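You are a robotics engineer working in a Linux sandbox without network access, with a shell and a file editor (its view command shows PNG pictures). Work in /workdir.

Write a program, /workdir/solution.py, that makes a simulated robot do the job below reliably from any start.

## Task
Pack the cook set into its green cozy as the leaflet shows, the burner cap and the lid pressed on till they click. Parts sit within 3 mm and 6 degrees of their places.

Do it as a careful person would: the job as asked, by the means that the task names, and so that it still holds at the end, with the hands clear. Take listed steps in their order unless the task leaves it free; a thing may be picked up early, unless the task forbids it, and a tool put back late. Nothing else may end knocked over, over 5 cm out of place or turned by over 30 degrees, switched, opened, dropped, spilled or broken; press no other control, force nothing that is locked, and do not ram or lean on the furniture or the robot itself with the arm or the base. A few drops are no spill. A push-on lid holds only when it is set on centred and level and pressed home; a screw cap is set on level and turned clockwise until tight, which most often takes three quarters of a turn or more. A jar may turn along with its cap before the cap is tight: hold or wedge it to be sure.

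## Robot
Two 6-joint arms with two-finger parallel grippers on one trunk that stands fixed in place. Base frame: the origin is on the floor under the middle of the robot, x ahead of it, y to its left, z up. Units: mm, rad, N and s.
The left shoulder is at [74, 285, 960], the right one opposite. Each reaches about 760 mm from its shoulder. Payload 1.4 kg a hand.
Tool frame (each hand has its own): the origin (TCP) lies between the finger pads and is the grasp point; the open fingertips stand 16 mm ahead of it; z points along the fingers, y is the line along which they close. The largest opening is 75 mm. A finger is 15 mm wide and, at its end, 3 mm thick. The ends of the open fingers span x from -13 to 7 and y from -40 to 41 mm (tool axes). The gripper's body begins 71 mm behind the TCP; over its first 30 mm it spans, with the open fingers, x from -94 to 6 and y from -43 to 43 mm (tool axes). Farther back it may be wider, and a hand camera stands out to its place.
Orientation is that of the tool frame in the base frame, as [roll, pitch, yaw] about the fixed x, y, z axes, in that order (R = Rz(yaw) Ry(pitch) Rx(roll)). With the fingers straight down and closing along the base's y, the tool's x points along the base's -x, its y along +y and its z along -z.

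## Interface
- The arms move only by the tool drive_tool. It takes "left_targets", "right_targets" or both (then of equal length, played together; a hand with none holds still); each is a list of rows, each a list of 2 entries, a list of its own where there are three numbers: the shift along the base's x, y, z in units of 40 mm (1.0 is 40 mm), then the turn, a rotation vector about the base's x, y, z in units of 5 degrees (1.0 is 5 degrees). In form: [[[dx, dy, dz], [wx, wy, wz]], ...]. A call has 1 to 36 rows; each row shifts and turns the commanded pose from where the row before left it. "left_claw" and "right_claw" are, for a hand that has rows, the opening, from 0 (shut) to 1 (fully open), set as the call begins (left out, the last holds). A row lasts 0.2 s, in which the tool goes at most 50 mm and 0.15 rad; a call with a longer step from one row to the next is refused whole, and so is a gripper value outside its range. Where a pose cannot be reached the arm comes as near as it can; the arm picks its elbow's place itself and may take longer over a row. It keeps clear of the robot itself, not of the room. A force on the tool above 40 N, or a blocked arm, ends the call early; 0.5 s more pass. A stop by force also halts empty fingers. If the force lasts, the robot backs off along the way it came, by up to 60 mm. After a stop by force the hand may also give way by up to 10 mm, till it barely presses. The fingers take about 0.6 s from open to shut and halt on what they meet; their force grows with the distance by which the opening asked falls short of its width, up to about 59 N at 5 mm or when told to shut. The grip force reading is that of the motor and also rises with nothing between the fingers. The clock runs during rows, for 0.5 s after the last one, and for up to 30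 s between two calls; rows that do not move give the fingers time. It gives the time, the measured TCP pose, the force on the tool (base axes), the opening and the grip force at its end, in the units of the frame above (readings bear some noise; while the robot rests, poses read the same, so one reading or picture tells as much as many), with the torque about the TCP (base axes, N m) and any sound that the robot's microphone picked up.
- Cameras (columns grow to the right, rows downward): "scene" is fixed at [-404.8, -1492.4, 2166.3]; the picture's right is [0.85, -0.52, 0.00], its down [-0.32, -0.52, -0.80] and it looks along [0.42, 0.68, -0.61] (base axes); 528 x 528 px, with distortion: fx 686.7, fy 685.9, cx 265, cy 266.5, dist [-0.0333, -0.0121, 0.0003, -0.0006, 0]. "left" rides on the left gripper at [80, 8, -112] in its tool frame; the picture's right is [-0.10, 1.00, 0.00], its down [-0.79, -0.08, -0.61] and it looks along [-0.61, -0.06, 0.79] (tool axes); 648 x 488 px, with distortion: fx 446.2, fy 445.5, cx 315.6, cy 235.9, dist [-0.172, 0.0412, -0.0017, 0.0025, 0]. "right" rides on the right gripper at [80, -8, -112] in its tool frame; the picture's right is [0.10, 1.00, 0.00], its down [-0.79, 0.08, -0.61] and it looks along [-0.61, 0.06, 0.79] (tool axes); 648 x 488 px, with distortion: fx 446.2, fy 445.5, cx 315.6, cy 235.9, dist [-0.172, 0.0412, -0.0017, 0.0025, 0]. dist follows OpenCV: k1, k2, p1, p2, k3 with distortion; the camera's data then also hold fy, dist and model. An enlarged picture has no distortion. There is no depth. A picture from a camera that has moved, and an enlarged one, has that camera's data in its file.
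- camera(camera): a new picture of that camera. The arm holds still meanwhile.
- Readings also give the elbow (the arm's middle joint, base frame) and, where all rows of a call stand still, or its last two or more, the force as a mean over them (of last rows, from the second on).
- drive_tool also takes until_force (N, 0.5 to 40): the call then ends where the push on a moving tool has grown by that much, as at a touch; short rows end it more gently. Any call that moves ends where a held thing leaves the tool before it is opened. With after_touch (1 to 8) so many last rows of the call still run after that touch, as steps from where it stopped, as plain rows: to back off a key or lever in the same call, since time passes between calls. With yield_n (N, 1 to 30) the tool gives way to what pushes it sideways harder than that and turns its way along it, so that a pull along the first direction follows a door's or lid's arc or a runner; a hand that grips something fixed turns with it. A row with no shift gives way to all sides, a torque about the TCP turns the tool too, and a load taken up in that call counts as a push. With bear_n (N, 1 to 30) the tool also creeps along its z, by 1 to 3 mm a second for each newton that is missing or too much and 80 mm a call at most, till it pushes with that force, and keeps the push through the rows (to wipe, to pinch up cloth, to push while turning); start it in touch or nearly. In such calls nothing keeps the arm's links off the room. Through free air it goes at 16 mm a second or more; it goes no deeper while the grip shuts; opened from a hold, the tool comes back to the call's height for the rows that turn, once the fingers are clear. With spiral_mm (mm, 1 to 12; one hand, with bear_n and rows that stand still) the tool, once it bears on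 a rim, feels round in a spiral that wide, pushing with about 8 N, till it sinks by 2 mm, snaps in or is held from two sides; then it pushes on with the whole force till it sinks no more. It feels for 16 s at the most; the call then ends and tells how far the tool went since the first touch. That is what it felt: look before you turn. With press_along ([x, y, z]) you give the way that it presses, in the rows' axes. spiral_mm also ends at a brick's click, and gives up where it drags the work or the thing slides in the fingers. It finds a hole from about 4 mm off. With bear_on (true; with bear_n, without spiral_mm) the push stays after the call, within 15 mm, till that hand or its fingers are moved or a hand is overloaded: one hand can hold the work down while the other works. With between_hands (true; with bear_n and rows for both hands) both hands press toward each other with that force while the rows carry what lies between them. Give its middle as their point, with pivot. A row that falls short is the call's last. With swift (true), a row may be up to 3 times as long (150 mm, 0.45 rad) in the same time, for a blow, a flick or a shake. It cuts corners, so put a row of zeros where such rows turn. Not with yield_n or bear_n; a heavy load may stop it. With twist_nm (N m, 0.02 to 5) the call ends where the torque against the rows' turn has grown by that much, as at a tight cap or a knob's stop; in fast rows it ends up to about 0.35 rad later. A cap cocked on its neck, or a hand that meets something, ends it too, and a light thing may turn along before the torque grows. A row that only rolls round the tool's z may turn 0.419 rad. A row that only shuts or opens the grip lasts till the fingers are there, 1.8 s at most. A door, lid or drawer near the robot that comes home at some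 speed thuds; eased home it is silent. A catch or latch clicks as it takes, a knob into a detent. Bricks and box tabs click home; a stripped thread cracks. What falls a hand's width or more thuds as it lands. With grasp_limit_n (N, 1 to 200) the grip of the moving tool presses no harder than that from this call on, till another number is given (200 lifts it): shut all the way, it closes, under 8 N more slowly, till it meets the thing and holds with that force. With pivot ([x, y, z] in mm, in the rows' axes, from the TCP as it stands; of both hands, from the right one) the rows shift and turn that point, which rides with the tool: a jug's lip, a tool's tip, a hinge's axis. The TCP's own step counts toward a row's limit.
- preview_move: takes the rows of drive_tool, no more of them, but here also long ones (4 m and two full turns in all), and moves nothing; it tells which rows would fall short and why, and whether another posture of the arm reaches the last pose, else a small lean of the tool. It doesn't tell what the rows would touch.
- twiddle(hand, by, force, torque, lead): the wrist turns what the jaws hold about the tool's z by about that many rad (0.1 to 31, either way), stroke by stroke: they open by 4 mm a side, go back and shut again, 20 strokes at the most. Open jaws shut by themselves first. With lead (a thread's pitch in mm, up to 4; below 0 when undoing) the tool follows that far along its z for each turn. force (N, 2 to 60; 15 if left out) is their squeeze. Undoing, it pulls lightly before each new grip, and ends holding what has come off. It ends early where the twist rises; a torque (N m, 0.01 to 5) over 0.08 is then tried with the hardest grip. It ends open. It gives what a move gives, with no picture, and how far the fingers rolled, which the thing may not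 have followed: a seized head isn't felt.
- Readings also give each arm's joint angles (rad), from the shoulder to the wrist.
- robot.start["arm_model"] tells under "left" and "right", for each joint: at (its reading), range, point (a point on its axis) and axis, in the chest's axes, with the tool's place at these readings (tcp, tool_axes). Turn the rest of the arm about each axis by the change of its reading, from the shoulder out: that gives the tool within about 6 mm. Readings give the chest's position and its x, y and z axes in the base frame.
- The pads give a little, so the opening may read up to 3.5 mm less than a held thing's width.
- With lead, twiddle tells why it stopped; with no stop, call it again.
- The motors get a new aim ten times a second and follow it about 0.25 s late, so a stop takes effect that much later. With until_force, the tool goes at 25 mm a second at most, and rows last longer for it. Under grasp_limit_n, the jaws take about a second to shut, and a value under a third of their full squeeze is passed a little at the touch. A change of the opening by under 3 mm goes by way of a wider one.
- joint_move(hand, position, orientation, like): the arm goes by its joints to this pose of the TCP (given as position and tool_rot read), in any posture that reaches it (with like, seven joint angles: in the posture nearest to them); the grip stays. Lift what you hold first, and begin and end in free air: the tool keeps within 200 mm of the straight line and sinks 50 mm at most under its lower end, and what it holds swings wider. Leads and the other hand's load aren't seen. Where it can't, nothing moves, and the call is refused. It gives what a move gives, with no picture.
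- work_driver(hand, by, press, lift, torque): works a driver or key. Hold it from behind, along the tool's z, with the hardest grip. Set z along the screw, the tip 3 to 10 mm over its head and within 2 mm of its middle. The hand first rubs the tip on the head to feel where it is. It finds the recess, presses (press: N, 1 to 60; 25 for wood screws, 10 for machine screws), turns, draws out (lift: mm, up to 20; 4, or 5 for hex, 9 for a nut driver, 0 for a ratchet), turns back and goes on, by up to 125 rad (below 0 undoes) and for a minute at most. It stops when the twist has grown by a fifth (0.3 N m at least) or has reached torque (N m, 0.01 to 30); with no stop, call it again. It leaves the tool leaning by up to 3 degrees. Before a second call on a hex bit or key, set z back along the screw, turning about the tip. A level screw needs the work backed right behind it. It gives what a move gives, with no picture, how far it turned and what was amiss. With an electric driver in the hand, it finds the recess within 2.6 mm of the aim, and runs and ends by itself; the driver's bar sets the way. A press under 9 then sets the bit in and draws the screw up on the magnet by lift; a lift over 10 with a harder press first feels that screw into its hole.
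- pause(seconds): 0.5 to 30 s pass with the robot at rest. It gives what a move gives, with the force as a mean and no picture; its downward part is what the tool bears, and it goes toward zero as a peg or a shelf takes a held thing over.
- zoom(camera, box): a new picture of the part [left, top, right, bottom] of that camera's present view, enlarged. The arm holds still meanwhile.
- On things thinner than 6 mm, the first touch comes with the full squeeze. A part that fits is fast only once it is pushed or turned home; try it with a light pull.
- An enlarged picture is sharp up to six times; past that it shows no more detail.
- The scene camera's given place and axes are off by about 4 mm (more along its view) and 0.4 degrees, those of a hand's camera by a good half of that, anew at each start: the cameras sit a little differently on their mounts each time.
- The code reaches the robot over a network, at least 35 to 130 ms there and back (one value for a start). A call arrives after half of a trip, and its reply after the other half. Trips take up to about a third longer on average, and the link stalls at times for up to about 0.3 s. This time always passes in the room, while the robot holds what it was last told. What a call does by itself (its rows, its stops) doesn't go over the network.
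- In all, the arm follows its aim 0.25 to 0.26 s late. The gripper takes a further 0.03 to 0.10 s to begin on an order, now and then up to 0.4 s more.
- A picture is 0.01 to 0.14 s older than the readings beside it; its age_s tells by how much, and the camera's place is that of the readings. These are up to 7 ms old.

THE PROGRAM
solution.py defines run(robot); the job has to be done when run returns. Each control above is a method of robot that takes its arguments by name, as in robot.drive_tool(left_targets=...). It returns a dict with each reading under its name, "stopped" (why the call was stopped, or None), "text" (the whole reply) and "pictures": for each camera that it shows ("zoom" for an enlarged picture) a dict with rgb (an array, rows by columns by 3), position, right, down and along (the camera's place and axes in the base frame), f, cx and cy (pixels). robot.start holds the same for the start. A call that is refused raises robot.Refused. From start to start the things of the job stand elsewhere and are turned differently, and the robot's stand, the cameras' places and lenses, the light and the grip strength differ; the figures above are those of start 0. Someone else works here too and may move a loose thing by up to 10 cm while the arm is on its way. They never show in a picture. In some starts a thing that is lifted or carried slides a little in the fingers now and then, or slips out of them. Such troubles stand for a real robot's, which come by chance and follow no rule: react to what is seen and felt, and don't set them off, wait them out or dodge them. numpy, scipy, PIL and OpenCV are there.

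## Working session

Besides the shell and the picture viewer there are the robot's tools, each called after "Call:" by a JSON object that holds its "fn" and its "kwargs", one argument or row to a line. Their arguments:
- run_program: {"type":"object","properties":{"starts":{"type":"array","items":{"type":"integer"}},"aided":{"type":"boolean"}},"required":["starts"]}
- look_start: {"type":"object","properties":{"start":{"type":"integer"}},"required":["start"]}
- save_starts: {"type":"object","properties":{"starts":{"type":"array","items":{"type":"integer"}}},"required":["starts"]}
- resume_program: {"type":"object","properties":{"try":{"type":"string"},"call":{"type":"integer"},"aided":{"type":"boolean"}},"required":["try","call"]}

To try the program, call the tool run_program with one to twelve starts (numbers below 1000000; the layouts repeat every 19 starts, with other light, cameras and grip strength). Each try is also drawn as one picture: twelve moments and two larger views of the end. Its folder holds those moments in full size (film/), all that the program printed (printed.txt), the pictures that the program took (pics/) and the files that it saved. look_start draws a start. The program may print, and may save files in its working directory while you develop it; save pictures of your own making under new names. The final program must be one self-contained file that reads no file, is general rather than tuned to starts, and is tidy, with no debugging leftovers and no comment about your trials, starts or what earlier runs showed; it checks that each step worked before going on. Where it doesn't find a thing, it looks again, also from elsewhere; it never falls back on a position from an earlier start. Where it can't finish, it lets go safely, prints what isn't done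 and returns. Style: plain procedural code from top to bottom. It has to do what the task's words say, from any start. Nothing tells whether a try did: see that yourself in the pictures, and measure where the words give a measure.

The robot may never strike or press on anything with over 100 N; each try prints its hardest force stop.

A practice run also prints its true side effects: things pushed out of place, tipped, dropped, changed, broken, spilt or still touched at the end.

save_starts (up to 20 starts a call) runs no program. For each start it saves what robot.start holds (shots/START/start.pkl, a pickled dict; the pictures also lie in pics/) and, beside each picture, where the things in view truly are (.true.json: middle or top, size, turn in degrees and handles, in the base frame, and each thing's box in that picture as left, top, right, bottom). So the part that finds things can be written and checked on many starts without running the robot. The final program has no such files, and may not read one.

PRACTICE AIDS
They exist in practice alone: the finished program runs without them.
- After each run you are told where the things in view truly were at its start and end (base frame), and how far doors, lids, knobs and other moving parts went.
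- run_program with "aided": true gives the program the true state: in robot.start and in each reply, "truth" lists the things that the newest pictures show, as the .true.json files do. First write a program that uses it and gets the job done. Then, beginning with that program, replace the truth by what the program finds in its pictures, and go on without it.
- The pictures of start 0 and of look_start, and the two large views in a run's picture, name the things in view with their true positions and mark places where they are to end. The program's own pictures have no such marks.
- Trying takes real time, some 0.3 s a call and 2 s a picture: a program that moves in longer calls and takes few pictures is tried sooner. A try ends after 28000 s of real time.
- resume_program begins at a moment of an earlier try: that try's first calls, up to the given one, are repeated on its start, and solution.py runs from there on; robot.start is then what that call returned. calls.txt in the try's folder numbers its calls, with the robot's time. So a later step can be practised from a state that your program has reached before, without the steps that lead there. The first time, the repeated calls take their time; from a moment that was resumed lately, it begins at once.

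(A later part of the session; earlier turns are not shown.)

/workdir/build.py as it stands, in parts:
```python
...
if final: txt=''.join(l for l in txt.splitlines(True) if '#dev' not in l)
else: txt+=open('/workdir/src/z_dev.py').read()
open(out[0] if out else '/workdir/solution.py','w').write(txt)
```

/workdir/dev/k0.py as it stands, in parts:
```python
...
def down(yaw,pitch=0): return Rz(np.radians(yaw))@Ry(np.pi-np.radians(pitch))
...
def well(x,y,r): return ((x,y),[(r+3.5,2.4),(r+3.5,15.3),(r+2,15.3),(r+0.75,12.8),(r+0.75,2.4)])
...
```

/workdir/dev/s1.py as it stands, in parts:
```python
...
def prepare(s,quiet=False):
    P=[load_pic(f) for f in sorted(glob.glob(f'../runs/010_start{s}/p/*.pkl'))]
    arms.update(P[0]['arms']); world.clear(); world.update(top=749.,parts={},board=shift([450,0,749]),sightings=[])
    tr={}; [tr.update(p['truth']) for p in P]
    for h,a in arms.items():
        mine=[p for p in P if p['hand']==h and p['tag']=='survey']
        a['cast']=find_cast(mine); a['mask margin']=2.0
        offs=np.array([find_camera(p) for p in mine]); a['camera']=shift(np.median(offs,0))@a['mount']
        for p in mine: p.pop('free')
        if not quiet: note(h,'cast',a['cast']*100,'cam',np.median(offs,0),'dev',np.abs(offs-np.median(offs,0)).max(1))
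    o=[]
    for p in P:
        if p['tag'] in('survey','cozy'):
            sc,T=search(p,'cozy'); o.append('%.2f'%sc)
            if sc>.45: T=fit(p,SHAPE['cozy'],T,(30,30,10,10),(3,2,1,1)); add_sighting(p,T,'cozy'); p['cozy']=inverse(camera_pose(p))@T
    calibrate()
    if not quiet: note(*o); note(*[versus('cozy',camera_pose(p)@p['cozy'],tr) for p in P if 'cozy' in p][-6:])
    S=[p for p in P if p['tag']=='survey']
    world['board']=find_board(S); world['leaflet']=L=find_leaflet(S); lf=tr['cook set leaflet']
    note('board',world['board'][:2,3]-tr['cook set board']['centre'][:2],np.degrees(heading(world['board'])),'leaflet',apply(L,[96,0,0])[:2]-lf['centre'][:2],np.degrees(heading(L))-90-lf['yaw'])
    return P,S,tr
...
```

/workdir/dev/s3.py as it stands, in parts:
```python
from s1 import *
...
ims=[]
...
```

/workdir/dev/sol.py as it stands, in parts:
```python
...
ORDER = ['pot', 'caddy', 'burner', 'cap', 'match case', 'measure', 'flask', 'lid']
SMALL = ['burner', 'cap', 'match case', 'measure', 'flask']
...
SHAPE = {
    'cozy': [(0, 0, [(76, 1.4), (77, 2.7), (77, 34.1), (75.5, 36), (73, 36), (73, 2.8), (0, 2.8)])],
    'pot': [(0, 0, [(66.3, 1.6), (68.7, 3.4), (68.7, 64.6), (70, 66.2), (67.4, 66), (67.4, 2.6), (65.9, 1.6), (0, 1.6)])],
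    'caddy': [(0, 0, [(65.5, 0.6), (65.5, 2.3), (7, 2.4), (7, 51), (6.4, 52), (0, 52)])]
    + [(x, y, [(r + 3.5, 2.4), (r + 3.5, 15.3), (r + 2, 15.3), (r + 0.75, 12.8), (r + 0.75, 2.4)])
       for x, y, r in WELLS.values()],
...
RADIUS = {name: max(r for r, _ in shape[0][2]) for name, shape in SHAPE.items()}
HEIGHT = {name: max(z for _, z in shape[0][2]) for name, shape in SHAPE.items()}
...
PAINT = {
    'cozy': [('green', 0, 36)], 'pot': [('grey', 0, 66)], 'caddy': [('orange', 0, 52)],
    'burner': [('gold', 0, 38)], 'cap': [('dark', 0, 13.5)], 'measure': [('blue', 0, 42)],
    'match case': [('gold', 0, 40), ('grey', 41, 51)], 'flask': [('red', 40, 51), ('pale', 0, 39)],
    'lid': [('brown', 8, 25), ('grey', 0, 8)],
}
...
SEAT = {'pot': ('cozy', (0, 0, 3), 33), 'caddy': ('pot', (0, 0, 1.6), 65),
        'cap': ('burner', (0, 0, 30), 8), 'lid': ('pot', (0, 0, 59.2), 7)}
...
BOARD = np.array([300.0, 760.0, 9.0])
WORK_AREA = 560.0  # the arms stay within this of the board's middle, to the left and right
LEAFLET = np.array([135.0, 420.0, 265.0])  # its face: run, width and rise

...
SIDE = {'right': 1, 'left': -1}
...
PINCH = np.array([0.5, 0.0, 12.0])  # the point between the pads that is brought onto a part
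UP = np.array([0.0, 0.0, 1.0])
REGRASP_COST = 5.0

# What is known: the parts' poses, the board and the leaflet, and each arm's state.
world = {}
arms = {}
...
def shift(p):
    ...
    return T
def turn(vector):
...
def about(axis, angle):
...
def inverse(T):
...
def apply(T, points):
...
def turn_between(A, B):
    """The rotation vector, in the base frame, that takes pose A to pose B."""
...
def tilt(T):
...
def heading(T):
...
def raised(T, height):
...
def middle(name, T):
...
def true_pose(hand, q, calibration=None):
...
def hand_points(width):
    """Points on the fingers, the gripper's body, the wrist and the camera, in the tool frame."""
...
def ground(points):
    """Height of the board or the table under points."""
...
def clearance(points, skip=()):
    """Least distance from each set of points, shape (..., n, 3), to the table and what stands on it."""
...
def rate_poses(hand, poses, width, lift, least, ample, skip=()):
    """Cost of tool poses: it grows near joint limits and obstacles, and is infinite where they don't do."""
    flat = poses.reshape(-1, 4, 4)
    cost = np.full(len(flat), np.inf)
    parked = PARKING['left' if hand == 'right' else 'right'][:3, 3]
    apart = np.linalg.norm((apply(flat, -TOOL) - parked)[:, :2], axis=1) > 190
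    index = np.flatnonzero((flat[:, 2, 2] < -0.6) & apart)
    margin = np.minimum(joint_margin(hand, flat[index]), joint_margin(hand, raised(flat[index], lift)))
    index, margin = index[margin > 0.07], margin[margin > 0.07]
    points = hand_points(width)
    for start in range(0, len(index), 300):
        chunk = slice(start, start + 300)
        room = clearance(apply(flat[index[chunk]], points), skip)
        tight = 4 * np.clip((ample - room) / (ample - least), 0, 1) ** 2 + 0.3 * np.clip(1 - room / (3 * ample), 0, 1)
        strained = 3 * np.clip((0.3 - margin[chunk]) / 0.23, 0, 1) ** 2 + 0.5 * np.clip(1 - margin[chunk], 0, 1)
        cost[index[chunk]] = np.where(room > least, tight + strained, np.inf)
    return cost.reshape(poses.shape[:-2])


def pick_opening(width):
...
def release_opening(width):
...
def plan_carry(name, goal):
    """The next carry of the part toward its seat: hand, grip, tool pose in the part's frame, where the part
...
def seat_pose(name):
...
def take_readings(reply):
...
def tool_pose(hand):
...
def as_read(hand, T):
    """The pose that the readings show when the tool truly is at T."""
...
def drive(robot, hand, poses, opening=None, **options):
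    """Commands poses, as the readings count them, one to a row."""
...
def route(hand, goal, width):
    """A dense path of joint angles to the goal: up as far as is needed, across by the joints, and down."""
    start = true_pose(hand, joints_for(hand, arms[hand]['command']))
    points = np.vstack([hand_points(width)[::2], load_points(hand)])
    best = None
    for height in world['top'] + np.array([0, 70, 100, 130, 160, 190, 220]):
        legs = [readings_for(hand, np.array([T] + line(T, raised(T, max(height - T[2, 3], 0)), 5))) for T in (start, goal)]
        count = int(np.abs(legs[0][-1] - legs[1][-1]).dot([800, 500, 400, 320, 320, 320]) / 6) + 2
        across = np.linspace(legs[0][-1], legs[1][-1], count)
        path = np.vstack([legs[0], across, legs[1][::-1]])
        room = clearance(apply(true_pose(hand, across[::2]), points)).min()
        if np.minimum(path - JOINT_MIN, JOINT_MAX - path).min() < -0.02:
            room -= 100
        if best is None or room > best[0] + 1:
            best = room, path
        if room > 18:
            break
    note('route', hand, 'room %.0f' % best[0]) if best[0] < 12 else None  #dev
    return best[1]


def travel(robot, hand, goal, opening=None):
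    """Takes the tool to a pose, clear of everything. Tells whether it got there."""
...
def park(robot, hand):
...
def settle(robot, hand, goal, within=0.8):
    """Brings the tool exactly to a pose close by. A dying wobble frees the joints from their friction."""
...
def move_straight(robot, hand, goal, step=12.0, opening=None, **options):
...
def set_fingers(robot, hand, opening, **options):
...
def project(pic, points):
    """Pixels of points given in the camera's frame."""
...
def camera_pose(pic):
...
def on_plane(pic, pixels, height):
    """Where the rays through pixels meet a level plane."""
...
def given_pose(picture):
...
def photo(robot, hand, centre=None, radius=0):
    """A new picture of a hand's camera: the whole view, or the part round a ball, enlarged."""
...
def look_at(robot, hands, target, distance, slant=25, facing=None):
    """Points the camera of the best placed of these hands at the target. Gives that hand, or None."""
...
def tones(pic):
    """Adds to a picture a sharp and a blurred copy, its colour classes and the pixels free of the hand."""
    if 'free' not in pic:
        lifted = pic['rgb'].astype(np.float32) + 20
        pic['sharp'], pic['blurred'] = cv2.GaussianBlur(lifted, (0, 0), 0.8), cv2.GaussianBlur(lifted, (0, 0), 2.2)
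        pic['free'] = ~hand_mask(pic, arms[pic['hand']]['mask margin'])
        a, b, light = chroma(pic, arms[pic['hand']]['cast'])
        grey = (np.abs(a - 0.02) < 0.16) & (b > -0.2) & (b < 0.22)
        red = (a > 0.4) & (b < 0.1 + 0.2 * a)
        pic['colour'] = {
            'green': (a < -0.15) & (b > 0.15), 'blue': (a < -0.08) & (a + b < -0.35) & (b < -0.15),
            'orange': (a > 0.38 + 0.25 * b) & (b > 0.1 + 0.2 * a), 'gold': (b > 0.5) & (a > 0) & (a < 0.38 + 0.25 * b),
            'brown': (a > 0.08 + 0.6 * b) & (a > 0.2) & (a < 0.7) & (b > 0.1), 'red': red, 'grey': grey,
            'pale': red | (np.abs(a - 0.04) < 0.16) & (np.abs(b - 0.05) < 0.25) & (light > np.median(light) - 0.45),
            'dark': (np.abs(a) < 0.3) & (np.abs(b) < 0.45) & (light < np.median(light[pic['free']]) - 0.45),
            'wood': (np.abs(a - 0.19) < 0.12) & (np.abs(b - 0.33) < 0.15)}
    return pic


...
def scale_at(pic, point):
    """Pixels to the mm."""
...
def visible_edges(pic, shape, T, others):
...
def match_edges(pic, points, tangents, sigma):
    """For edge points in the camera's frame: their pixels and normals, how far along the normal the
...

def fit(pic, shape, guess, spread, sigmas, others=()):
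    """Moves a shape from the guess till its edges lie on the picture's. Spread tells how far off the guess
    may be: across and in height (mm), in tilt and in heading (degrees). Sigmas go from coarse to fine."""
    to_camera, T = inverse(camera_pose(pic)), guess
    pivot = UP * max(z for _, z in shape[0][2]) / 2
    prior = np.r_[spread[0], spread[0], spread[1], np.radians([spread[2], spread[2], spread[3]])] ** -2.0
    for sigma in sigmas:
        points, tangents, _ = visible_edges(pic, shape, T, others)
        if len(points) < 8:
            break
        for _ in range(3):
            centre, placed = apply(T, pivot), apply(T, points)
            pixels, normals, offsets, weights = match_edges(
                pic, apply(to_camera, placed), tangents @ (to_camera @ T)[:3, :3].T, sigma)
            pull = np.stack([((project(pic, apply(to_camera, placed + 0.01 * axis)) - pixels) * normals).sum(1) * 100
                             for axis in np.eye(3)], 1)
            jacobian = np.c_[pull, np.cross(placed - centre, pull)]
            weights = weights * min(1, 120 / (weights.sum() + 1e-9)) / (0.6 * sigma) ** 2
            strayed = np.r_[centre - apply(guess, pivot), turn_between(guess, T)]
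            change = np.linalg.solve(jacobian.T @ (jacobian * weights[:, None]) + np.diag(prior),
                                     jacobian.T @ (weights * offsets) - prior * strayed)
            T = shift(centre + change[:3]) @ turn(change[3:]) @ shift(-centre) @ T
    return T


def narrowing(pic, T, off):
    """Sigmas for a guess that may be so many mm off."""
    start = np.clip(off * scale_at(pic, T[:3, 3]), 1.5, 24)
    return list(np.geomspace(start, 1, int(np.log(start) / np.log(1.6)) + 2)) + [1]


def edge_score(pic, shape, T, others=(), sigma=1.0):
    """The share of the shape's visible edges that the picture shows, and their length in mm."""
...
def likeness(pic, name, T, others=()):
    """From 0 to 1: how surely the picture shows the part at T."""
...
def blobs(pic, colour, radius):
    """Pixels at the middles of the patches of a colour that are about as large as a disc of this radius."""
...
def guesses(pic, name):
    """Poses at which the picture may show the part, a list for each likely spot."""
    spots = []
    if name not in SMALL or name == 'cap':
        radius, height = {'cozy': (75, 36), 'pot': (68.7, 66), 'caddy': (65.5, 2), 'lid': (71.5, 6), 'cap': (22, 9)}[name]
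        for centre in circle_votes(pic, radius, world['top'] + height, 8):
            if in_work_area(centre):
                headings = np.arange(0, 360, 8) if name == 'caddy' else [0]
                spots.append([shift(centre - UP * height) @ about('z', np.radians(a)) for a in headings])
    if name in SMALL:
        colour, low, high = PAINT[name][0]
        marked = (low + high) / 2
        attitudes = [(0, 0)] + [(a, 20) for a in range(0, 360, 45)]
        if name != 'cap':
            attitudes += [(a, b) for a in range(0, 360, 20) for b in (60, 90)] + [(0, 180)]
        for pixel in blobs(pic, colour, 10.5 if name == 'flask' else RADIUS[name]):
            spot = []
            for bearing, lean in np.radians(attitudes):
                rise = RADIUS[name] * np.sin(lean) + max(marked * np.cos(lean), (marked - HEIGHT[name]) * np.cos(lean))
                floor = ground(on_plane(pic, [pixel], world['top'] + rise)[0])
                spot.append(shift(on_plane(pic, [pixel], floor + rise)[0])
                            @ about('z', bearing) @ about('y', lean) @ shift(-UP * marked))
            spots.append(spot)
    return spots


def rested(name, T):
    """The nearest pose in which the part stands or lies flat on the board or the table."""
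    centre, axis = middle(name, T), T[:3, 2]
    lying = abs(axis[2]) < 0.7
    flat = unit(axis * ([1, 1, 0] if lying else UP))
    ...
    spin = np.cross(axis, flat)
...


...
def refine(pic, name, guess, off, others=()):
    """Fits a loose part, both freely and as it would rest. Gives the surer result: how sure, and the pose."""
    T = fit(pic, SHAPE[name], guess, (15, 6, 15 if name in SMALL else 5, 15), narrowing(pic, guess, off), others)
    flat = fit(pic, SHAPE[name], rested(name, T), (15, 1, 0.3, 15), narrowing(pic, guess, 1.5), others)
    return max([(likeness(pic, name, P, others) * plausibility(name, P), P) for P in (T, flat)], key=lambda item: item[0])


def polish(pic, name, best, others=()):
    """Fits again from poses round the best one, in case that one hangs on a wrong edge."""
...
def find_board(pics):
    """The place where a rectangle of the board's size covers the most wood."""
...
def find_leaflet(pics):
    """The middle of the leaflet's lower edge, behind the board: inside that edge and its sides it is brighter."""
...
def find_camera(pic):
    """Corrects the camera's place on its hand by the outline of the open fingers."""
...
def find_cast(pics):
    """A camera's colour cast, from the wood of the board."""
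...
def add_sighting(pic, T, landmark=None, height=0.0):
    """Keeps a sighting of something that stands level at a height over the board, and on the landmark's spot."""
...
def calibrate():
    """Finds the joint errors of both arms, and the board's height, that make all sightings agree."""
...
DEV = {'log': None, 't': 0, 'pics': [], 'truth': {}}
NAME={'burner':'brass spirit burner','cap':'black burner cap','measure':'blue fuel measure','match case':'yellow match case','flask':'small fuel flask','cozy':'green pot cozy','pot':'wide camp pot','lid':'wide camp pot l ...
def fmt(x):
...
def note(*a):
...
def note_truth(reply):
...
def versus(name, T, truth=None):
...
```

```bash
cd /workdir && python3 - <<'EOF'
a=open('src/a_core.py').read()
a=a.replace("'measure': [('blue', 0, 42)],","'measure': [('blue', 30, 42), ('cool', 0, 30)],")
a=a.replace("REGRASP_COST = 5.0\n","REGRASP_COST = 5.0\nSURE = 0.42  # the likeness above which a close look counts as showing the part\n")
open('src/a_core.py','w').write(a)

e=open('src/e_fit.py').read()
e=e.replace("""'blue': (a < -0.08) & (a + b < -0.35) & (b < -0.15),
""","""'blue': (a < -0.08) & (a + b < -0.35) & (b < -0.15),
            'cool': (a < 0.08) & (b < 0.1),
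""")
old=e[e.index('def fit('):e.index('def narrowing')]
new='''def fit(pic, shape, guess, spread, sigmas, others=(), axes=np.eye(3)):
    """Moves a shape from the guess till its edges lie on the picture's. Spread tells how far off the guess
    may be along the three axes (mm) and about them (degrees). Sigmas go from coarse to fine."""
    to_camera, T = inverse(camera_pose(pic)), guess
    pivot = UP * max(z for _, z in shape[0][2]) / 2
    frame = np.kron(np.eye(2), axes)
    prior = frame @ np.diag(np.r_[spread[:3], np.radians(spread[3:])] ** -2.0) @ frame.T
    for sigma in sigmas:
        points, tangents, _ = visible_edges(pic, shape, T, others)
        if len(points) < 8:
            break
        for _ in range(3):
            centre, placed = apply(T, pivot), apply(T, points)
            pixels, normals, offsets, weights = match_edges(
                pic, apply(to_camera, placed), tangents @ (to_camera @ T)[:3, :3].T, sigma)
            pull = np.stack([((project(pic, apply(to_camera, placed + 0.01 * axis)) - pixels) * normals).sum(1) * 100
                             for axis in np.eye(3)], 1)
            jacobian = np.c_[pull, np.cross(placed - centre, pull)]
            noise = np.hypot(0.6 * sigma, 0.15 * scale_at(pic, centre))
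            weights = weights * min(1, 120 / (weights.sum() + 1e-9)) / noise ** 2
            strayed = np.r_[centre - apply(guess, pivot), turn_between(guess, T)]
            change = np.linalg.solve(jacobian.T @ (jacobian * weights[:, None]) + prior,
                                     jacobian.T @ (weights * offsets) - prior @ strayed)
            T = shift(centre + change[:3]) @ turn(change[3:]) @ shift(-centre) @ T
    return T


'''
e=e.replace(old,new)
open('src/e_fit.py','w').write(e)

f=open('src/f_find.py').read()
f=f.replace("""    T = fit(pic, SHAPE[name], guess, (15, 6, 15 if name in SMALL else 5, 15), narrowing(pic, guess, off), others)
    flat = fit(pic, SHAPE[name], rested(name, T), (15, 1, 0.3, 15), narrowing(pic, guess, 1.5), others)
""","""    slant = 15 if name in SMALL else 5
    T = fit(pic, SHAPE[name], guess, (15, 15, 6, slant, slant, 15), narrowing(pic, guess, off), others)
    flat = fit(pic, SHAPE[name], rested(name, T), (15, 15, 1, 0.3, 0.3, 15), narrowing(pic, guess, 1.5), others)
""")
old=f[f.index("        colour, low, high = PAINT[name][0]\n"):f.index("def rested")]
new='''        colour, low, high = PAINT[name][0]
        attitudes = [(0, 0)] + [(a, 20) for a in range(0, 360, 45)]
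        if name != 'cap':
            attitudes += [(a, b) for a in range(0, 360, 20) for b in (60, 90)] + [(0, 180)]
        for pixel in blobs(pic, colour, 10.5 if name == 'flask' else RADIUS[name]):
            spot = []
            for marked in (21, 40) if name == 'measure' else [(low + high) / 2]:
                for bearing, lean in np.radians(attitudes):
                    rise = RADIUS[name] * np.sin(lean) + max(marked * np.cos(lean), (marked - HEIGHT[name]) * np.cos(lean))
                    floor = ground(on_plane(pic, [pixel], world['top'] + rise)[0])
                    spot.append(shift(on_plane(pic, [pixel], floor + rise)[0])
                                @ about('z', bearing) @ about('y', lean) @ shift(-UP * marked))
            spots.append(spot)
    return spots


'''
f=f.replace(old,new)
open('src/f_find.py','w').write(f)
s=open('dev/s1.py').read().replace("(30,30,10,10)","(30,30,30,10,10,10)"); open('dev/s1.py','w').write(s)

b=open('src/b_plan.py').read()
b=b.replace("""    index = np.flatnonzero((flat[:, 2, 2] < -0.6) & apart)""","""    index = np.flatnonzero((flat[:, 2, 2] < -0.63) & apart)""")
open('src/b_plan.py','w').write(b)

c=open('src/c_move.py').read()
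c=c.replace("""        room = clearance(apply(true_pose(hand, across[::2]), points)).min()
""","""        swept = apply(true_pose(hand, across[::2]), points)
        room = min(clearance(swept).min(), swept[..., 2].min() - world['top'] - 50)
""")
open('src/c_move.py','w').write(c)
EOF
cat > src/g_track.py <<'EOF'


# ---------------------------------------------------------------- keeping track of the parts

def screens(pic, skip, near):
    """The shapes and poses of what may hide a part near this point."""
    found = [(SHAPE[name], T) for name, T in world['parts'].items()
             if name not in skip and np.linalg.norm((T[:3, 3] - near)[:2]) < RADIUS[name] + 130]
    if arms[pic['hand']]['holds'] and arms[pic['hand']]['holds'][0] not in skip:
        name, held = arms[pic['hand']]['holds']
        found.append((SHAPE[name], true_pose(pic['hand'], pic['joints']) @ held))
    return found


def taken(name, T):
    """Whether another part is known to be on this spot. A small part may well lie in a large one."""
    return any(np.linalg.norm((middle(name, T) - middle(other, P))[:2]) < 0.6 * max(RADIUS[name], RADIUS[other])
               for other, P in world['parts'].items()
               if other != name and other not in world['packed'] and (name not in SMALL or other in SMALL))


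def confirm(robot, name, T, hands=tuple(SIDE)):
    """Takes a close look at where the part may be, and keeps its pose if it is there."""
    facing = np.arctan2(T[1, 2], T[0, 2]) if name == 'measure' and abs(T[2, 2]) < 0.7 else None
    if facing is not None and np.cos(facing) < 0:
        facing += np.pi
    hand = look_at(robot, hands, middle(name, T), 200 + RADIUS[name], 30, facing)
    if hand is None:
        return False
    pic = photo(robot, hand, middle(name, T), RADIUS[name] + 45)
    hiding = screens(pic, [name], T[:3, 3])
    best = max(search(pic, name, hiding), refine(pic, name, T, 4, hiding), key=lambda item: item[0])
    score, T = polish(pic, name, best, hiding) if best[0] > 0.2 else best
    note('confirm', name, hand, pic['n'], score, versus(name, T), 'taken' if score > SURE and taken(name, T) else '')  #dev
    if score < SURE or taken(name, T):
        return False
    world['parts'][name] = T
    return True


def find_in(robot, name, pics):
    """Follows up the likeliest sightings of the part in these pictures."""
    tried = []
    for score, T in sorted((search(pic, name) for pic in pics), key=lambda item: -item[0]):
        if score > 0.12 and len(tried) < 3 and not taken(name, T) and all(np.linalg.norm(T[:3, 3] - p) > 30 for p in tried):
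            if confirm(robot, name, T):
                return True
            tried.append(T[:3, 3])
    return False


def overview(robot, hand, spots, distance, slant=25):
    """Pictures of these spots of the table; y counts outward on the hand's side."""
    return [photo(robot, hand) for x, y in spots
            if look_at(robot, [hand], (x, -SIDE[hand] * y, world['top']), distance, slant)]


def locate(robot, name):
    """Finds the part anew: where it was last seen, then round there, then all over the table."""
    last = world['parts'].pop(name, None)
    if last is not None:
        if confirm(robot, name, last):
            return True
        hand = look_at(robot, SIDE, middle(name, last), 380, 15)
        if hand and find_in(robot, name, [photo(robot, hand)]):
            return True
    sides = ['left', 'right'] if name in ('pot', 'lid') else ['right', 'left']
    return any(find_in(robot, name, overview(robot, hand, spots, distance, slant))
               for spots, distance, slant in ((SURVEY, 400, 25), (SEARCH, 330, 10)) for hand in sides)


def check_surroundings(robot, hand, name):
    """Looks for other loose parts that have been moved next to this one."""
    pic = photo(robot, hand)
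    for other in ORDER:
        if other != name and other not in world['packed']:
            score, T = search(pic, other)
            known = world['parts'].get(other)
            if score > SURE and not taken(other, T) and (known is None or np.linalg.norm(middle(other, T) - middle(other, known)) > 20):
                note('moved?', other, score, versus(other, T))  #dev
                confirm(robot, other, T)


def packed_shape():
    """The packed parts as one shape, in the cozy's frame."""
    shape = []
    for name in world['packed']:
        T = inverse(world['parts']['cozy']) @ world['parts'][name]
        for x, y, profile in SHAPE[name]:
            at = apply(T, [x, y, 0])
            shape.append((at[0], at[1], [(r, z + at[2]) for r, z in profile]))
    return shape


def track_packed(pic, off):
    """Fits the packed parts to the picture, all together and then the pot and the caddy by themselves, as
    these have play. Gives the share of their edges that the picture shows."""
    parts, packed, before = world['parts'], world['packed'], world['parts']['cozy']
    shape, hiding = packed_shape(), screens(pic, packed, before[:3, 3])
    after = fit(pic, shape, before, (off, off, off / 2, 0.5, 0.5, 1.5), narrowing(pic, before, off), hiding)
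    score, length = edge_score(pic, shape, after, hiding, 1.5)
    if score < 0.25 or length < 60:
        return 0.0
    for name in packed:
        parts[name] = after @ inverse(before) @ parts[name]
    for k, name in enumerate(packed[:3]):
        before = parts[name]
        after = fit(pic, SHAPE[name], before, (0.7, 0.7, 0.05, 0.02, 0.02, 1.5), narrowing(pic, before, 0.8),
                    screens(pic, [name], before[:3, 3]))
        for carried in packed[k:] if name == 'caddy' else [name]:
            parts[carried] = after @ inverse(before) @ parts[carried]
    return score


def track_held(pic, off):
    """Fits the part in the hand to the picture, and gives how surely it is there."""
    hand = pic['hand']
    (name, held), tool = arms[hand]['holds'], true_pose(hand, pic['joints'])
    hiding, results = screens(pic, [name], tool[:3, 3]), []
    for swing in (0, -12, 12, -25, 25) if off > 2 else [0]:
        guess = tool @ shift(PINCH) @ about('y', np.radians(swing)) @ shift(-PINCH) @ held
        T = fit(pic, SHAPE[name], guess, (off, 1, off, 1, 3 * off, 3), narrowing(pic, guess, off), hiding, tool[:3, :3])
        results.append((likeness(pic, name, T, hiding) * (1 - abs(swing) / 300), T))
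    score, T = max(results, key=lambda item: item[0])
    if score > 0.2:
        arms[hand]['holds'] = name, inverse(tool) @ T
    note('  held', pic['n'], score, 'moved', (inverse(tool) @ T)[:3, 3] - held[:3, 3], np.degrees(turn_between(held, inverse(tool) @ T)))  #dev
    return score


def inspect(robot, hands, name=None):
    """Looks down into the cozy and brings the packed parts' poses up to date. With a name, it tells whether
    that part sits in its seat as well."""
    parts = world['parts']
    for slant in (12, 25):
        centre = middle('pot', parts['cozy'])
        hand = look_at(robot, hands, centre, 270, slant)
        if hand is None:
            hands = SIDE
            continue
        pic = photo(robot, hand, centre, 105)
        if name:
            parts[name] = seat_pose(name)
        if track_packed(pic, 5) < 0.3:
            continue
        world['inspected by'] = hand
        if name is None:
            return True
        seat = seat_pose(name)
        if name in SMALL:
            pic = photo(robot, hand, middle(name, seat), RADIUS[name] + 20)
        hiding = screens(pic, [name], seat[:3, 3])
        fits = [fit(pic, SHAPE[name], raised(seat, up), (3, 3, 3, 3, 3, 4), narrowing(pic, seat, 2), hiding) for up in (0, 5, 12)]
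        score, T = max([(likeness(pic, name, T, hiding), T) for T in fits], key=lambda item: item[0])
        miss = inverse(seat) @ T
        note('inspect', name, pic['n'], score, 'miss', miss[:3, 3], tilt(miss), 'yaw %.1f' % np.degrees(heading(miss)), relative())  #dev
        parts[name] = T
        if score > 0.3:
            return np.linalg.norm(miss[:2, 3]) < 2.5 and abs(miss[2, 3]) < 3 and tilt(miss) < 5
    return False


def survey(robot):
    """Looks the table over, calibrates both arms on the cozy, and finds the parts. Tells if there is a cozy."""
    pics = []
    for hand, arm in arms.items():
        mine = overview(robot, hand, SURVEY, 400)
        arm['cast'] = find_cast(mine)
        arm['camera'] = shift(np.median([find_camera(dict(pic)) for pic in mine], 0)) @ arm['mount']
        pics += mine
    sightings = [(*search(pic, 'cozy'), pic) for pic in pics]
    score, cozy, _ = max(sightings, key=lambda item: item[0])
    if score < 0.2:
        return False
    world['board'] = shift([cozy[0, 3] - 25, cozy[1, 3], world['top']])
    world['leaflet'] = world['board'] @ shift([170, 0, -BOARD[2]])
    centre = middle('cozy', cozy)
    for hand in list(SIDE)[::-1]:
        outward = np.arctan2(centre[1] + 300 * SIDE[hand], centre[0] - 60)
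        for aside, slant in ((-1, 20), (0, 50), (1, 20)):
            if look_at(robot, [hand], centre, 260, slant, outward + aside):
                pic = photo(robot, hand, centre, 115)
                sightings.append((*search(pic, 'cozy'), pic))
    for score, T, pic in sightings:
        if score > 0.5:
            add_sighting(pic, fit(pic, SHAPE['cozy'], T, (30, 30, 30, 10, 10, 10), (3, 2, 1, 1)), 'cozy')
    note('cozy scores', *[s[0] for s in sightings])  #dev
    calibrate()
    world['board'] = find_board(pics)
    world['leaflet'] = find_leaflet(pics)
    for name in ['cozy', 'pot', 'lid', 'caddy', 'burner', 'match case', 'measure', 'flask', 'cap']:
        find_in(robot, name, pics) or locate(robot, name)
    return 'cozy' in world['parts']
EOF
cat > src/h_act.py <<'EOF'


# ---------------------------------------------------------------- handling the parts

def lower(robot, hand, goal, extra=8.0):
    """Goes straight down to a pose and makes up for the joints' lag, by so many mm at most.
    Gives how far above the pose the tool has stayed."""
    arm, wanted = arms[hand], as_read(hand, goal)
    move_straight(robot, hand, goal, 4)
    for _ in range(3):
        lag = (wanted - arm['read'])[:3, 3]
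        note('    lag', lag)  #dev
        if lag[2] > -0.7 or extra <= 0:
            break
        step = min(-lag[2], extra)
        drive(robot, hand, [raised(arm['command'], -step)] * 2)
        extra -= step
    return (arm['read'] - wanted)[2, 3]


def lift(robot, hand, height):
    move_straight(robot, hand, raised(tool_pose(hand), height), 8)


def let_go(robot, hand, width):
    """Opens the fingers as far as there is room, and draws them up off the part."""
    name, held = arms[hand]['holds']
    tool = tool_pose(hand)
    roomy = [more for more in (24, 18, 14, 10) if clearance(apply(tool, hand_points(width + more))) > 3]
    set_fingers(robot, hand, width + max(roomy, default=6))
    arms[hand]['holds'], world['parts'][name] = None, tool @ held
    lift(robot, hand, max(world['top'] + 105 - tool[2, 3], 30))


def pick_up(robot, name, plan):
    """Steers the open fingers round the part by sight, grips it and lifts it. Tells whether it is held."""
    hand, arm, parts = plan['hand'], arms[plan['hand']], world['parts']
    planned = parts[name]
    if not travel(robot, hand, raised(planned @ plan['grasp'], 45), pick_opening(plan['width'])):
        return False
    for height in (10, 0):
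        pic = photo(robot, hand, middle(name, parts[name]), RADIUS[name] + 40)
        hiding = screens(pic, [name], planned[:3, 3])
        T = fit(pic, SHAPE[name], parts[name], (8, 8, 2, 1, 1, 3), narrowing(pic, planned, 3 if height else 1.5), hiding)
        score = likeness(pic, name, T, hiding)
        note('  approach', pic['n'], score, 'moved', middle(name, T) - middle(name, parts[name]), np.degrees(turn_between(parts[name], T)), 'tool', (inverse(tool_pose(hand)) @ T @ plan['grasp'])[:3, 3])  #dev
        if score < 0.3 or np.linalg.norm(middle(name, T) - middle(name, planned)) > 20:
            lift(robot, hand, 60)
            return False
        parts[name] = T
        if height:
            settle(robot, hand, raised(T @ plan['grasp'], height), 1.2)
    lower(robot, hand, parts[name] @ plan['grasp'])
    set_fingers(robot, hand, 0)
    held = inverse(tool_pose(hand)) @ parts[name]
    note('  grip', 'width', arm['width'], 'off', (held @ plan['grasp'])[:3, 3])  #dev
    held[1, 3] = inverse(plan['grasp'])[1, 3]
    arm['holds'] = name, held
    rest = parts.pop(name)
    lift(robot, hand, 30)
    if still_held(robot, hand, plan['width'], 3):
        return True
    parts[name] = rest
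    return False


def still_held(robot, hand, width, off):
    """Checks the grip by the fingers' opening and by sight. A hand that has lost its part opens and rises."""
    arm = arms[hand]
    name, held = arm['holds']
    T = tool_pose(hand) @ held
    if arm['width'] > width - 14 and track_held(photo(robot, hand, middle(name, T), RADIUS[name] + 25), off) > 0.2:
        return True
    note('LOST', name, arm['width'])  #dev
    arm['holds'], world['parts'][name] = None, rested(name, T)
    set_fingers(robot, hand, pick_opening(width))
    lift(robot, hand, 40)
    return False


def best_heading(name, hand, place, width):
    """The place, turned about the upright so that the hand gets there best with the part as it is held."""
    turns = np.radians(np.arange(0, 360, 5)) if name != 'caddy' else np.zeros(1)
    centre = middle(name, place)
    places = shift(centre) @ about('z', turns) @ shift(-centre) @ place
    cost = rate_poses(hand, places @ inverse(arms[hand]['holds'][1]), release_opening(width), 80, 0.5, 7, [name])
    cost += 0.3 * (1 - np.cos(turns))
    note('  heading', np.degrees(turns[cost.argmin()]), cost.min())  #dev
    return places[cost.argmin()] if np.isfinite(cost.min()) else None


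def set_down(robot, name, plan, place):
    """Puts the held part down on the board."""
    hand = plan['hand']
    goal = place @ inverse(arms[hand]['holds'][1])
    travel(robot, hand, raised(goal, 25))
    if still_held(robot, hand, plan['width'], 2):
        goal = place @ inverse(arms[hand]['holds'][1])
        settle(robot, hand, raised(goal, 10), 2)
        lower(robot, hand, raised(goal, -3), 5)
        let_go(robot, hand, plan['width'])


def steer(robot, name, plan, facing, height, within):
    """Brings the held part to this height straight over its seat, by sight. Gives the tool's pose with the
    part seated, or None."""
    hand, arm = plan['hand'], arms[plan['hand']]
    for attempt in range(6):
        part = tool_pose(hand) @ arm['holds'][1]
        pic = photo(robot, hand, (middle('pot', world['parts']['cozy']) + part[:3, 3]) / 2, 100)
        if track_held(pic, 1.5) < 0.2 and not still_held(robot, hand, plan['width'], 4):
            return None
        seen = track_packed(pic, 2 if attempt else 4)
        if not seen:
            return None
        seat = seat_pose(name)
        seat = seat @ about('z', facing - heading(seat))
        miss = inverse(raised(seat, height)) @ tool_pose(hand) @ arm['holds'][1]
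        goal = seat @ inverse(arm['holds'][1])
        note('  steer', pic['n'], seen, 'h', height, 'miss', seat[:3, :3] @ miss[:3, 3], tilt(miss), relative(name))  #dev
        if np.linalg.norm(miss[:2, 3]) < within * (1 + attempt / 5) and abs(miss[2, 3]) < 2.5 and tilt(miss) < 1.5:
            return goal
        settle(robot, hand, raised(goal, height))
    return None


def press_home(robot, hand):
    """Presses the held cap or lid straight down. Tells whether it clicked."""
    reply = drive(robot, hand, [arms[hand]['command']] * 15, bear_n=20, press_along=[0, 0, -1])
    note('  press', reply['text'])  #dev
    arms[hand]['command'] = arms[hand]['read']
    return 'click' in reply['text']


def put_in(robot, name, plan, place):
    """Carries the held part to its seat, lowers it in and lets go. Tells whether it went home."""
    hand, depth = plan['hand'], SEAT[name][2]
    rim = max(T[2, 3] + HEIGHT[other] for other, T in world['parts'].items() if other in world['packed'])
    above = rim - place[2, 3]
    if not travel(robot, hand, raised(place @ inverse(arms[hand]['holds'][1]), above + 20)):
        return False
    stages = {'pot': [(depth + 6, 2), (6, 0.8)], 'caddy': [(depth + 5, 0.8), (30, 1), (6, 1)], 'lid': [(depth + 4, 0.6)]}
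    for height, within in stages.get(name, [(above + 10, 2.5), (depth + 4, 0.6)]):
        goal = steer(robot, name, plan, heading(place), height, within)
        if goal is None:
            return False
    left = lower(robot, hand, goal)
    note('  lowered', left, relative(name))  #dev
    if name in ('cap', 'lid'):
        if not press_home(robot, hand):
            return False
    elif left > 4:
        return False
    let_go(robot, hand, plan['width'])
    return True


def pack(robot, name):
    """Takes a part to its seat, by as many carries as that needs. Tells whether it sits there."""
    for _ in range(8):
        if not locate(robot, name):
            return False
        check_surroundings(robot, next(hand for hand in SIDE if not arms[hand]['parked']), name)
        plan = plan_carry(name, seat_pose(name))
        if plan is None:
            return False
        hand = plan['hand']
        note('PLAN', name, hand, plan['seat'], plan['info'])  #dev
        if plan['seat'] and world['inspected by'] != hand:
            inspect(robot, [hand])
        origin = world['parts'][name]
        if not pick_up(robot, name, plan):
            continue
        place = best_heading(name, hand, plan['place'], plan['width'])
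        if place is not None and not plan['seat']:
            set_down(robot, name, plan, place)
        elif place is not None and put_in(robot, name, plan, place):
            if inspect(robot, [hand], name):
                world['packed'].append(name)
                return True
        elif arms[hand]['holds']:
            lift(robot, hand, 40)
            set_down(robot, name, plan, origin)
    return False


def run(robot):
    world.update(top=749.0, board=shift([450, 0, 749]), parts={}, packed=[], sightings=[])
    world['inspected by'] = None
    for hand in list(SIDE)[::-1]:
        arms[hand] = {'calibration': np.zeros(12), 'holds': None, 'parked': False, 'droop': np.zeros(3),
                      'lens': robot.start['pictures'][hand], 'mask margin': 2.0}
    take_readings(robot.start)
    note_truth(robot.start)  #dev
    for arm in arms.values():
        arm['command'] = arm['read']
        arm['camera'] = arm['mount'] = inverse(arm['read']) @ given_pose(arm['lens'])
    if survey(robot):
        world['packed'].append('cozy')
        for name in ORDER:
            if not pack(robot, name):
                break
    for hand in SIDE:
        park(robot, hand)
    missing = [name for name in ORDER if name not in world['packed']]
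    print('Not packed: ' + ', '.join(missing) if missing else 'The cook set is packed.')
EOF
python3 - <<'EOF'
a=open('/workdir/src/a_core.py').read()
a=a.replace("LEAFLET = np.array(","""SURVEY = [(360, 40), (580, 60), (620, 340), (360, 350)]  # spots that each hand looks at: ahead, and to its side
SEARCH = [(x, y) for x in (280, 450, 620) for y in (0, 160, 320, 460)]
LEAFLET = np.array(""")
open('/workdir/src/a_core.py','w').write(a)
z=open('/workdir/src/z_dev.py').read()
z+='''def relative(name=None):
    tr = DEV['truth']; c = lambda n: np.array(tr[NAME[n]]['centre'], float)
    if not tr: return ''
    try:
        s = 'TRUE pot-cozy %s' % fmt((c('pot') - c('cozy'))[:2]) if 'pot' in world['packed'] or name in ('pot', None) else ''
        if 'pot' in world['packed']: s += ' est %s' % fmt((world['parts']['pot'] - world['parts']['cozy'])[:2, 3])
        return s
    except KeyError: return ''
'''
open('/workdir/src/z_dev.py','w').write(z)
EOF
python3 build.py dev/sol.py && cd dev && export OMP_NUM_THREADS=1 OPENBLAS_NUM_THREADS=1 && (python3 s3.py ../m.png 2 9 > /tmp/a.txt 2>&1 & python3 s3.py ../m2.png 14 17 > /tmp/b.txt 2>&1; wait); grep -v "^calib\|^board" /tmp/a.txt /tmp/b.txt -h; cd .. && python3 build.py
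```

```text
== start 2
   mouth True 0.81 view 32
pot 0.71>0.71 [-6 -3 2] t1/0 | cadd 0.80>0.80 [2 -3 1] t0/0 | burn 0.72>0.73 [0 -3 1] t0/0 | cap 0.82>0.82 [0 2 -2] t1/0 | matc 0.67>0.68 [0 0 -4] t1/0 | meas 0.73>0.74 [0 1 -3] t0/0 | flas 0.46>0.47 [-1 -1 -2] t62/61 | lid 0.57>0.59 [-5 1 -2] t5/6 | time 15
== start 9
   mouth True 1.10 view 26
pot 0.63>0.63 [-2 1 5] t1/0 | cadd 0.82>0.82 [0 0 -1] t0/0 | burn 0.66>0.66 [5 3 -2] t14/15 | cap 0.51>0.52 [2 -2 -4] t16/13 | matc 0.67>0.67 [3 2 -3] t1/0 | meas 0.72>0.72 [2 0 -1] t1/0 | flas 0.52>0.52 [2 0 -1] t1/0 | lid 0.70>0.80 [-5 7 1] t1/0 | time 19
== start 14
   mouth True 0.97 view 23
pot 0.71>0.71 [-5 1 1] t0/0 | cadd 0.87>0.87 [3 -1 -1] t0/0 | burn 0.78>0.79 [1 0 0] t0/0 | cap 0.69>0.70 [5 -4 -2] t0/0 | matc 0.71>0.72 [5 -1 -3] t1/0 | meas 0.57>0.57 [4 -4 -2] t1/0 | flas 0.69>0.69 [3 -5 0] t90/90 | lid 0.63>0.72 [-4 -1 0] t5/6 | time 18
== start 17
   mouth True 0.95 view 33
pot 0.71>0.71 [-1 3 0] t1/0 | cadd 0.84>0.84 [-4 -1 2] t1/0 | burn 0.73>0.74 [1 1 -2] t0/0 | cap 0.59>0.60 [-5 -3 5] t22/22 | matc 0.68>0.68 [3 -1 -2] t1/0 | meas 0.71>0.72 [-5 -4 4] t1/0 | flas 0.74>0.74 [-2 -1 0] t1/0 | lid 0.77>0.77 [2 5 1] t1/0 | time 16
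```

Call:
{"fn": "run_program", "kwargs": {
  "starts": [15,12],
  "aided": true
}}

```text
start 15: the program ran to its end; ended at 1032 s after 505 calls; force stops 0; side effects: none; picture: runs/011_start15/film.png
truly, at the start (base frame, mm): wide camp pot middle [374.0, 228.0, 782.0], turned -159.0 degrees; orange caddy middle [370.0, -188.0, 775.0], turned -98.0 degrees; brass spirit burner middle [593.0, -347.0, 768.0], turned -6.0 degrees; small fuel flask middle [612.0, -176.0, 774.0], turned 4.0 degrees; blue fuel measure middle [425.0, -337.0, 770.0], turned -149.0 degrees; yellow match case middle [444.0, -383.0, 774.0], turned -173.0 degrees; black burner cap middle [514.0, -242.0, 756.0], turned 180.0 degrees; wide camp pot lid middle [574.0, 300.0, 761.0], turned -73.0 degrees; cook set board middle [479.0, -20.0, 744.0], turned -90.0 degrees; green pot cozy middle [504.0, -20.0, 767.0], turned -90.0 degrees
truly, at the end (base frame, mm): wide camp pot middle [488.0, 51.0, 808.0], turned -162.0 degrees; orange caddy middle [370.0, -188.0, 775.0], turned -98.0 degrees; brass spirit burner middle [593.0, -347.0, 768.0], turned -6.0 degrees; small fuel flask middle [612.0, -176.0, 774.0], turned 4.0 degrees; blue fuel measure middle [425.0, -337.0, 770.0], turned -149.0 degrees; yellow match case middle [444.0, -383.0, 774.0], turned -173.0 degrees; black burner cap middle [514.0, -242.0, 756.0], turned 180.0 degrees; wide camp pot lid middle [574.0, 300.0, 761.0], turned -73.0 degrees; green pot cozy middle [397.0, 101.0, 767.0], turned -91.0 degrees
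Not packed: pot, caddy, burner, cap, match case, measure, flask, lid

start 12: the program ran to its end; ended at 845 s after 419 calls; force stops 0; side effects: none; picture: runs/011_start12/film.png
truly, at the start (base frame, mm): wide camp pot middle [330.0, 255.0, 782.0], turned 84.0 degrees; orange caddy middle [380.0, -136.0, 775.0], turned 97.0 degrees; brass spirit burner middle [519.0, -50.0, 768.0], turned -90.0 degrees; small fuel flask middle [415.0, -276.0, 774.0], turned 107.0 degrees; blue fuel measure middle [330.0, -279.0, 770.0], turned 102.0 degrees; yellow match case middle [534.0, -111.0, 774.0], turned 125.0 degrees; black burner cap middle [520.0, -279.0, 756.0], turned 35.0 degrees; wide camp pot lid middle [535.0, 423.0, 761.0], turned 79.0 degrees; green pot cozy middle [454.0, 80.0, 767.0], turned -90.0 degrees; cook set board middle [429.0, 80.0, 744.0], turned -90.0 degrees; cook set leaflet middle [721.0, 56.0, 873.0], turned -93.0 degrees
truly, at the end (base frame, mm): wide camp pot middle [402.0, 118.0, 787.0], turned 105.0 degrees; orange caddy middle [380.0, -136.0, 775.0], turned 98.0 degrees; brass spirit burner middle [519.0, -50.0, 768.0], turned -90.0 degrees; small fuel flask middle [415.0, -276.0, 774.0], turned 107.0 degrees; blue fuel measure middle [330.0, -279.0, 770.0], turned 102.0 degrees; yellow match case middle [534.0, -111.0, 774.0], turned 125.0 degrees; black burner cap middle [520.0, -279.0, 756.0], turned 35.0 degrees; wide camp pot lid middle [535.0, 423.0, 761.0], turned 79.0 degrees; green pot cozy middle [401.0, 118.0, 767.0], turned -89.0 degrees; cook set board middle [429.0, 80.0, 744.0], turned -90.0 degrees; teal pack towel middle [465.0, -662.0, 761.0]
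Not packed: pot, caddy, burner, cap, match case, measure, flask, lid
```

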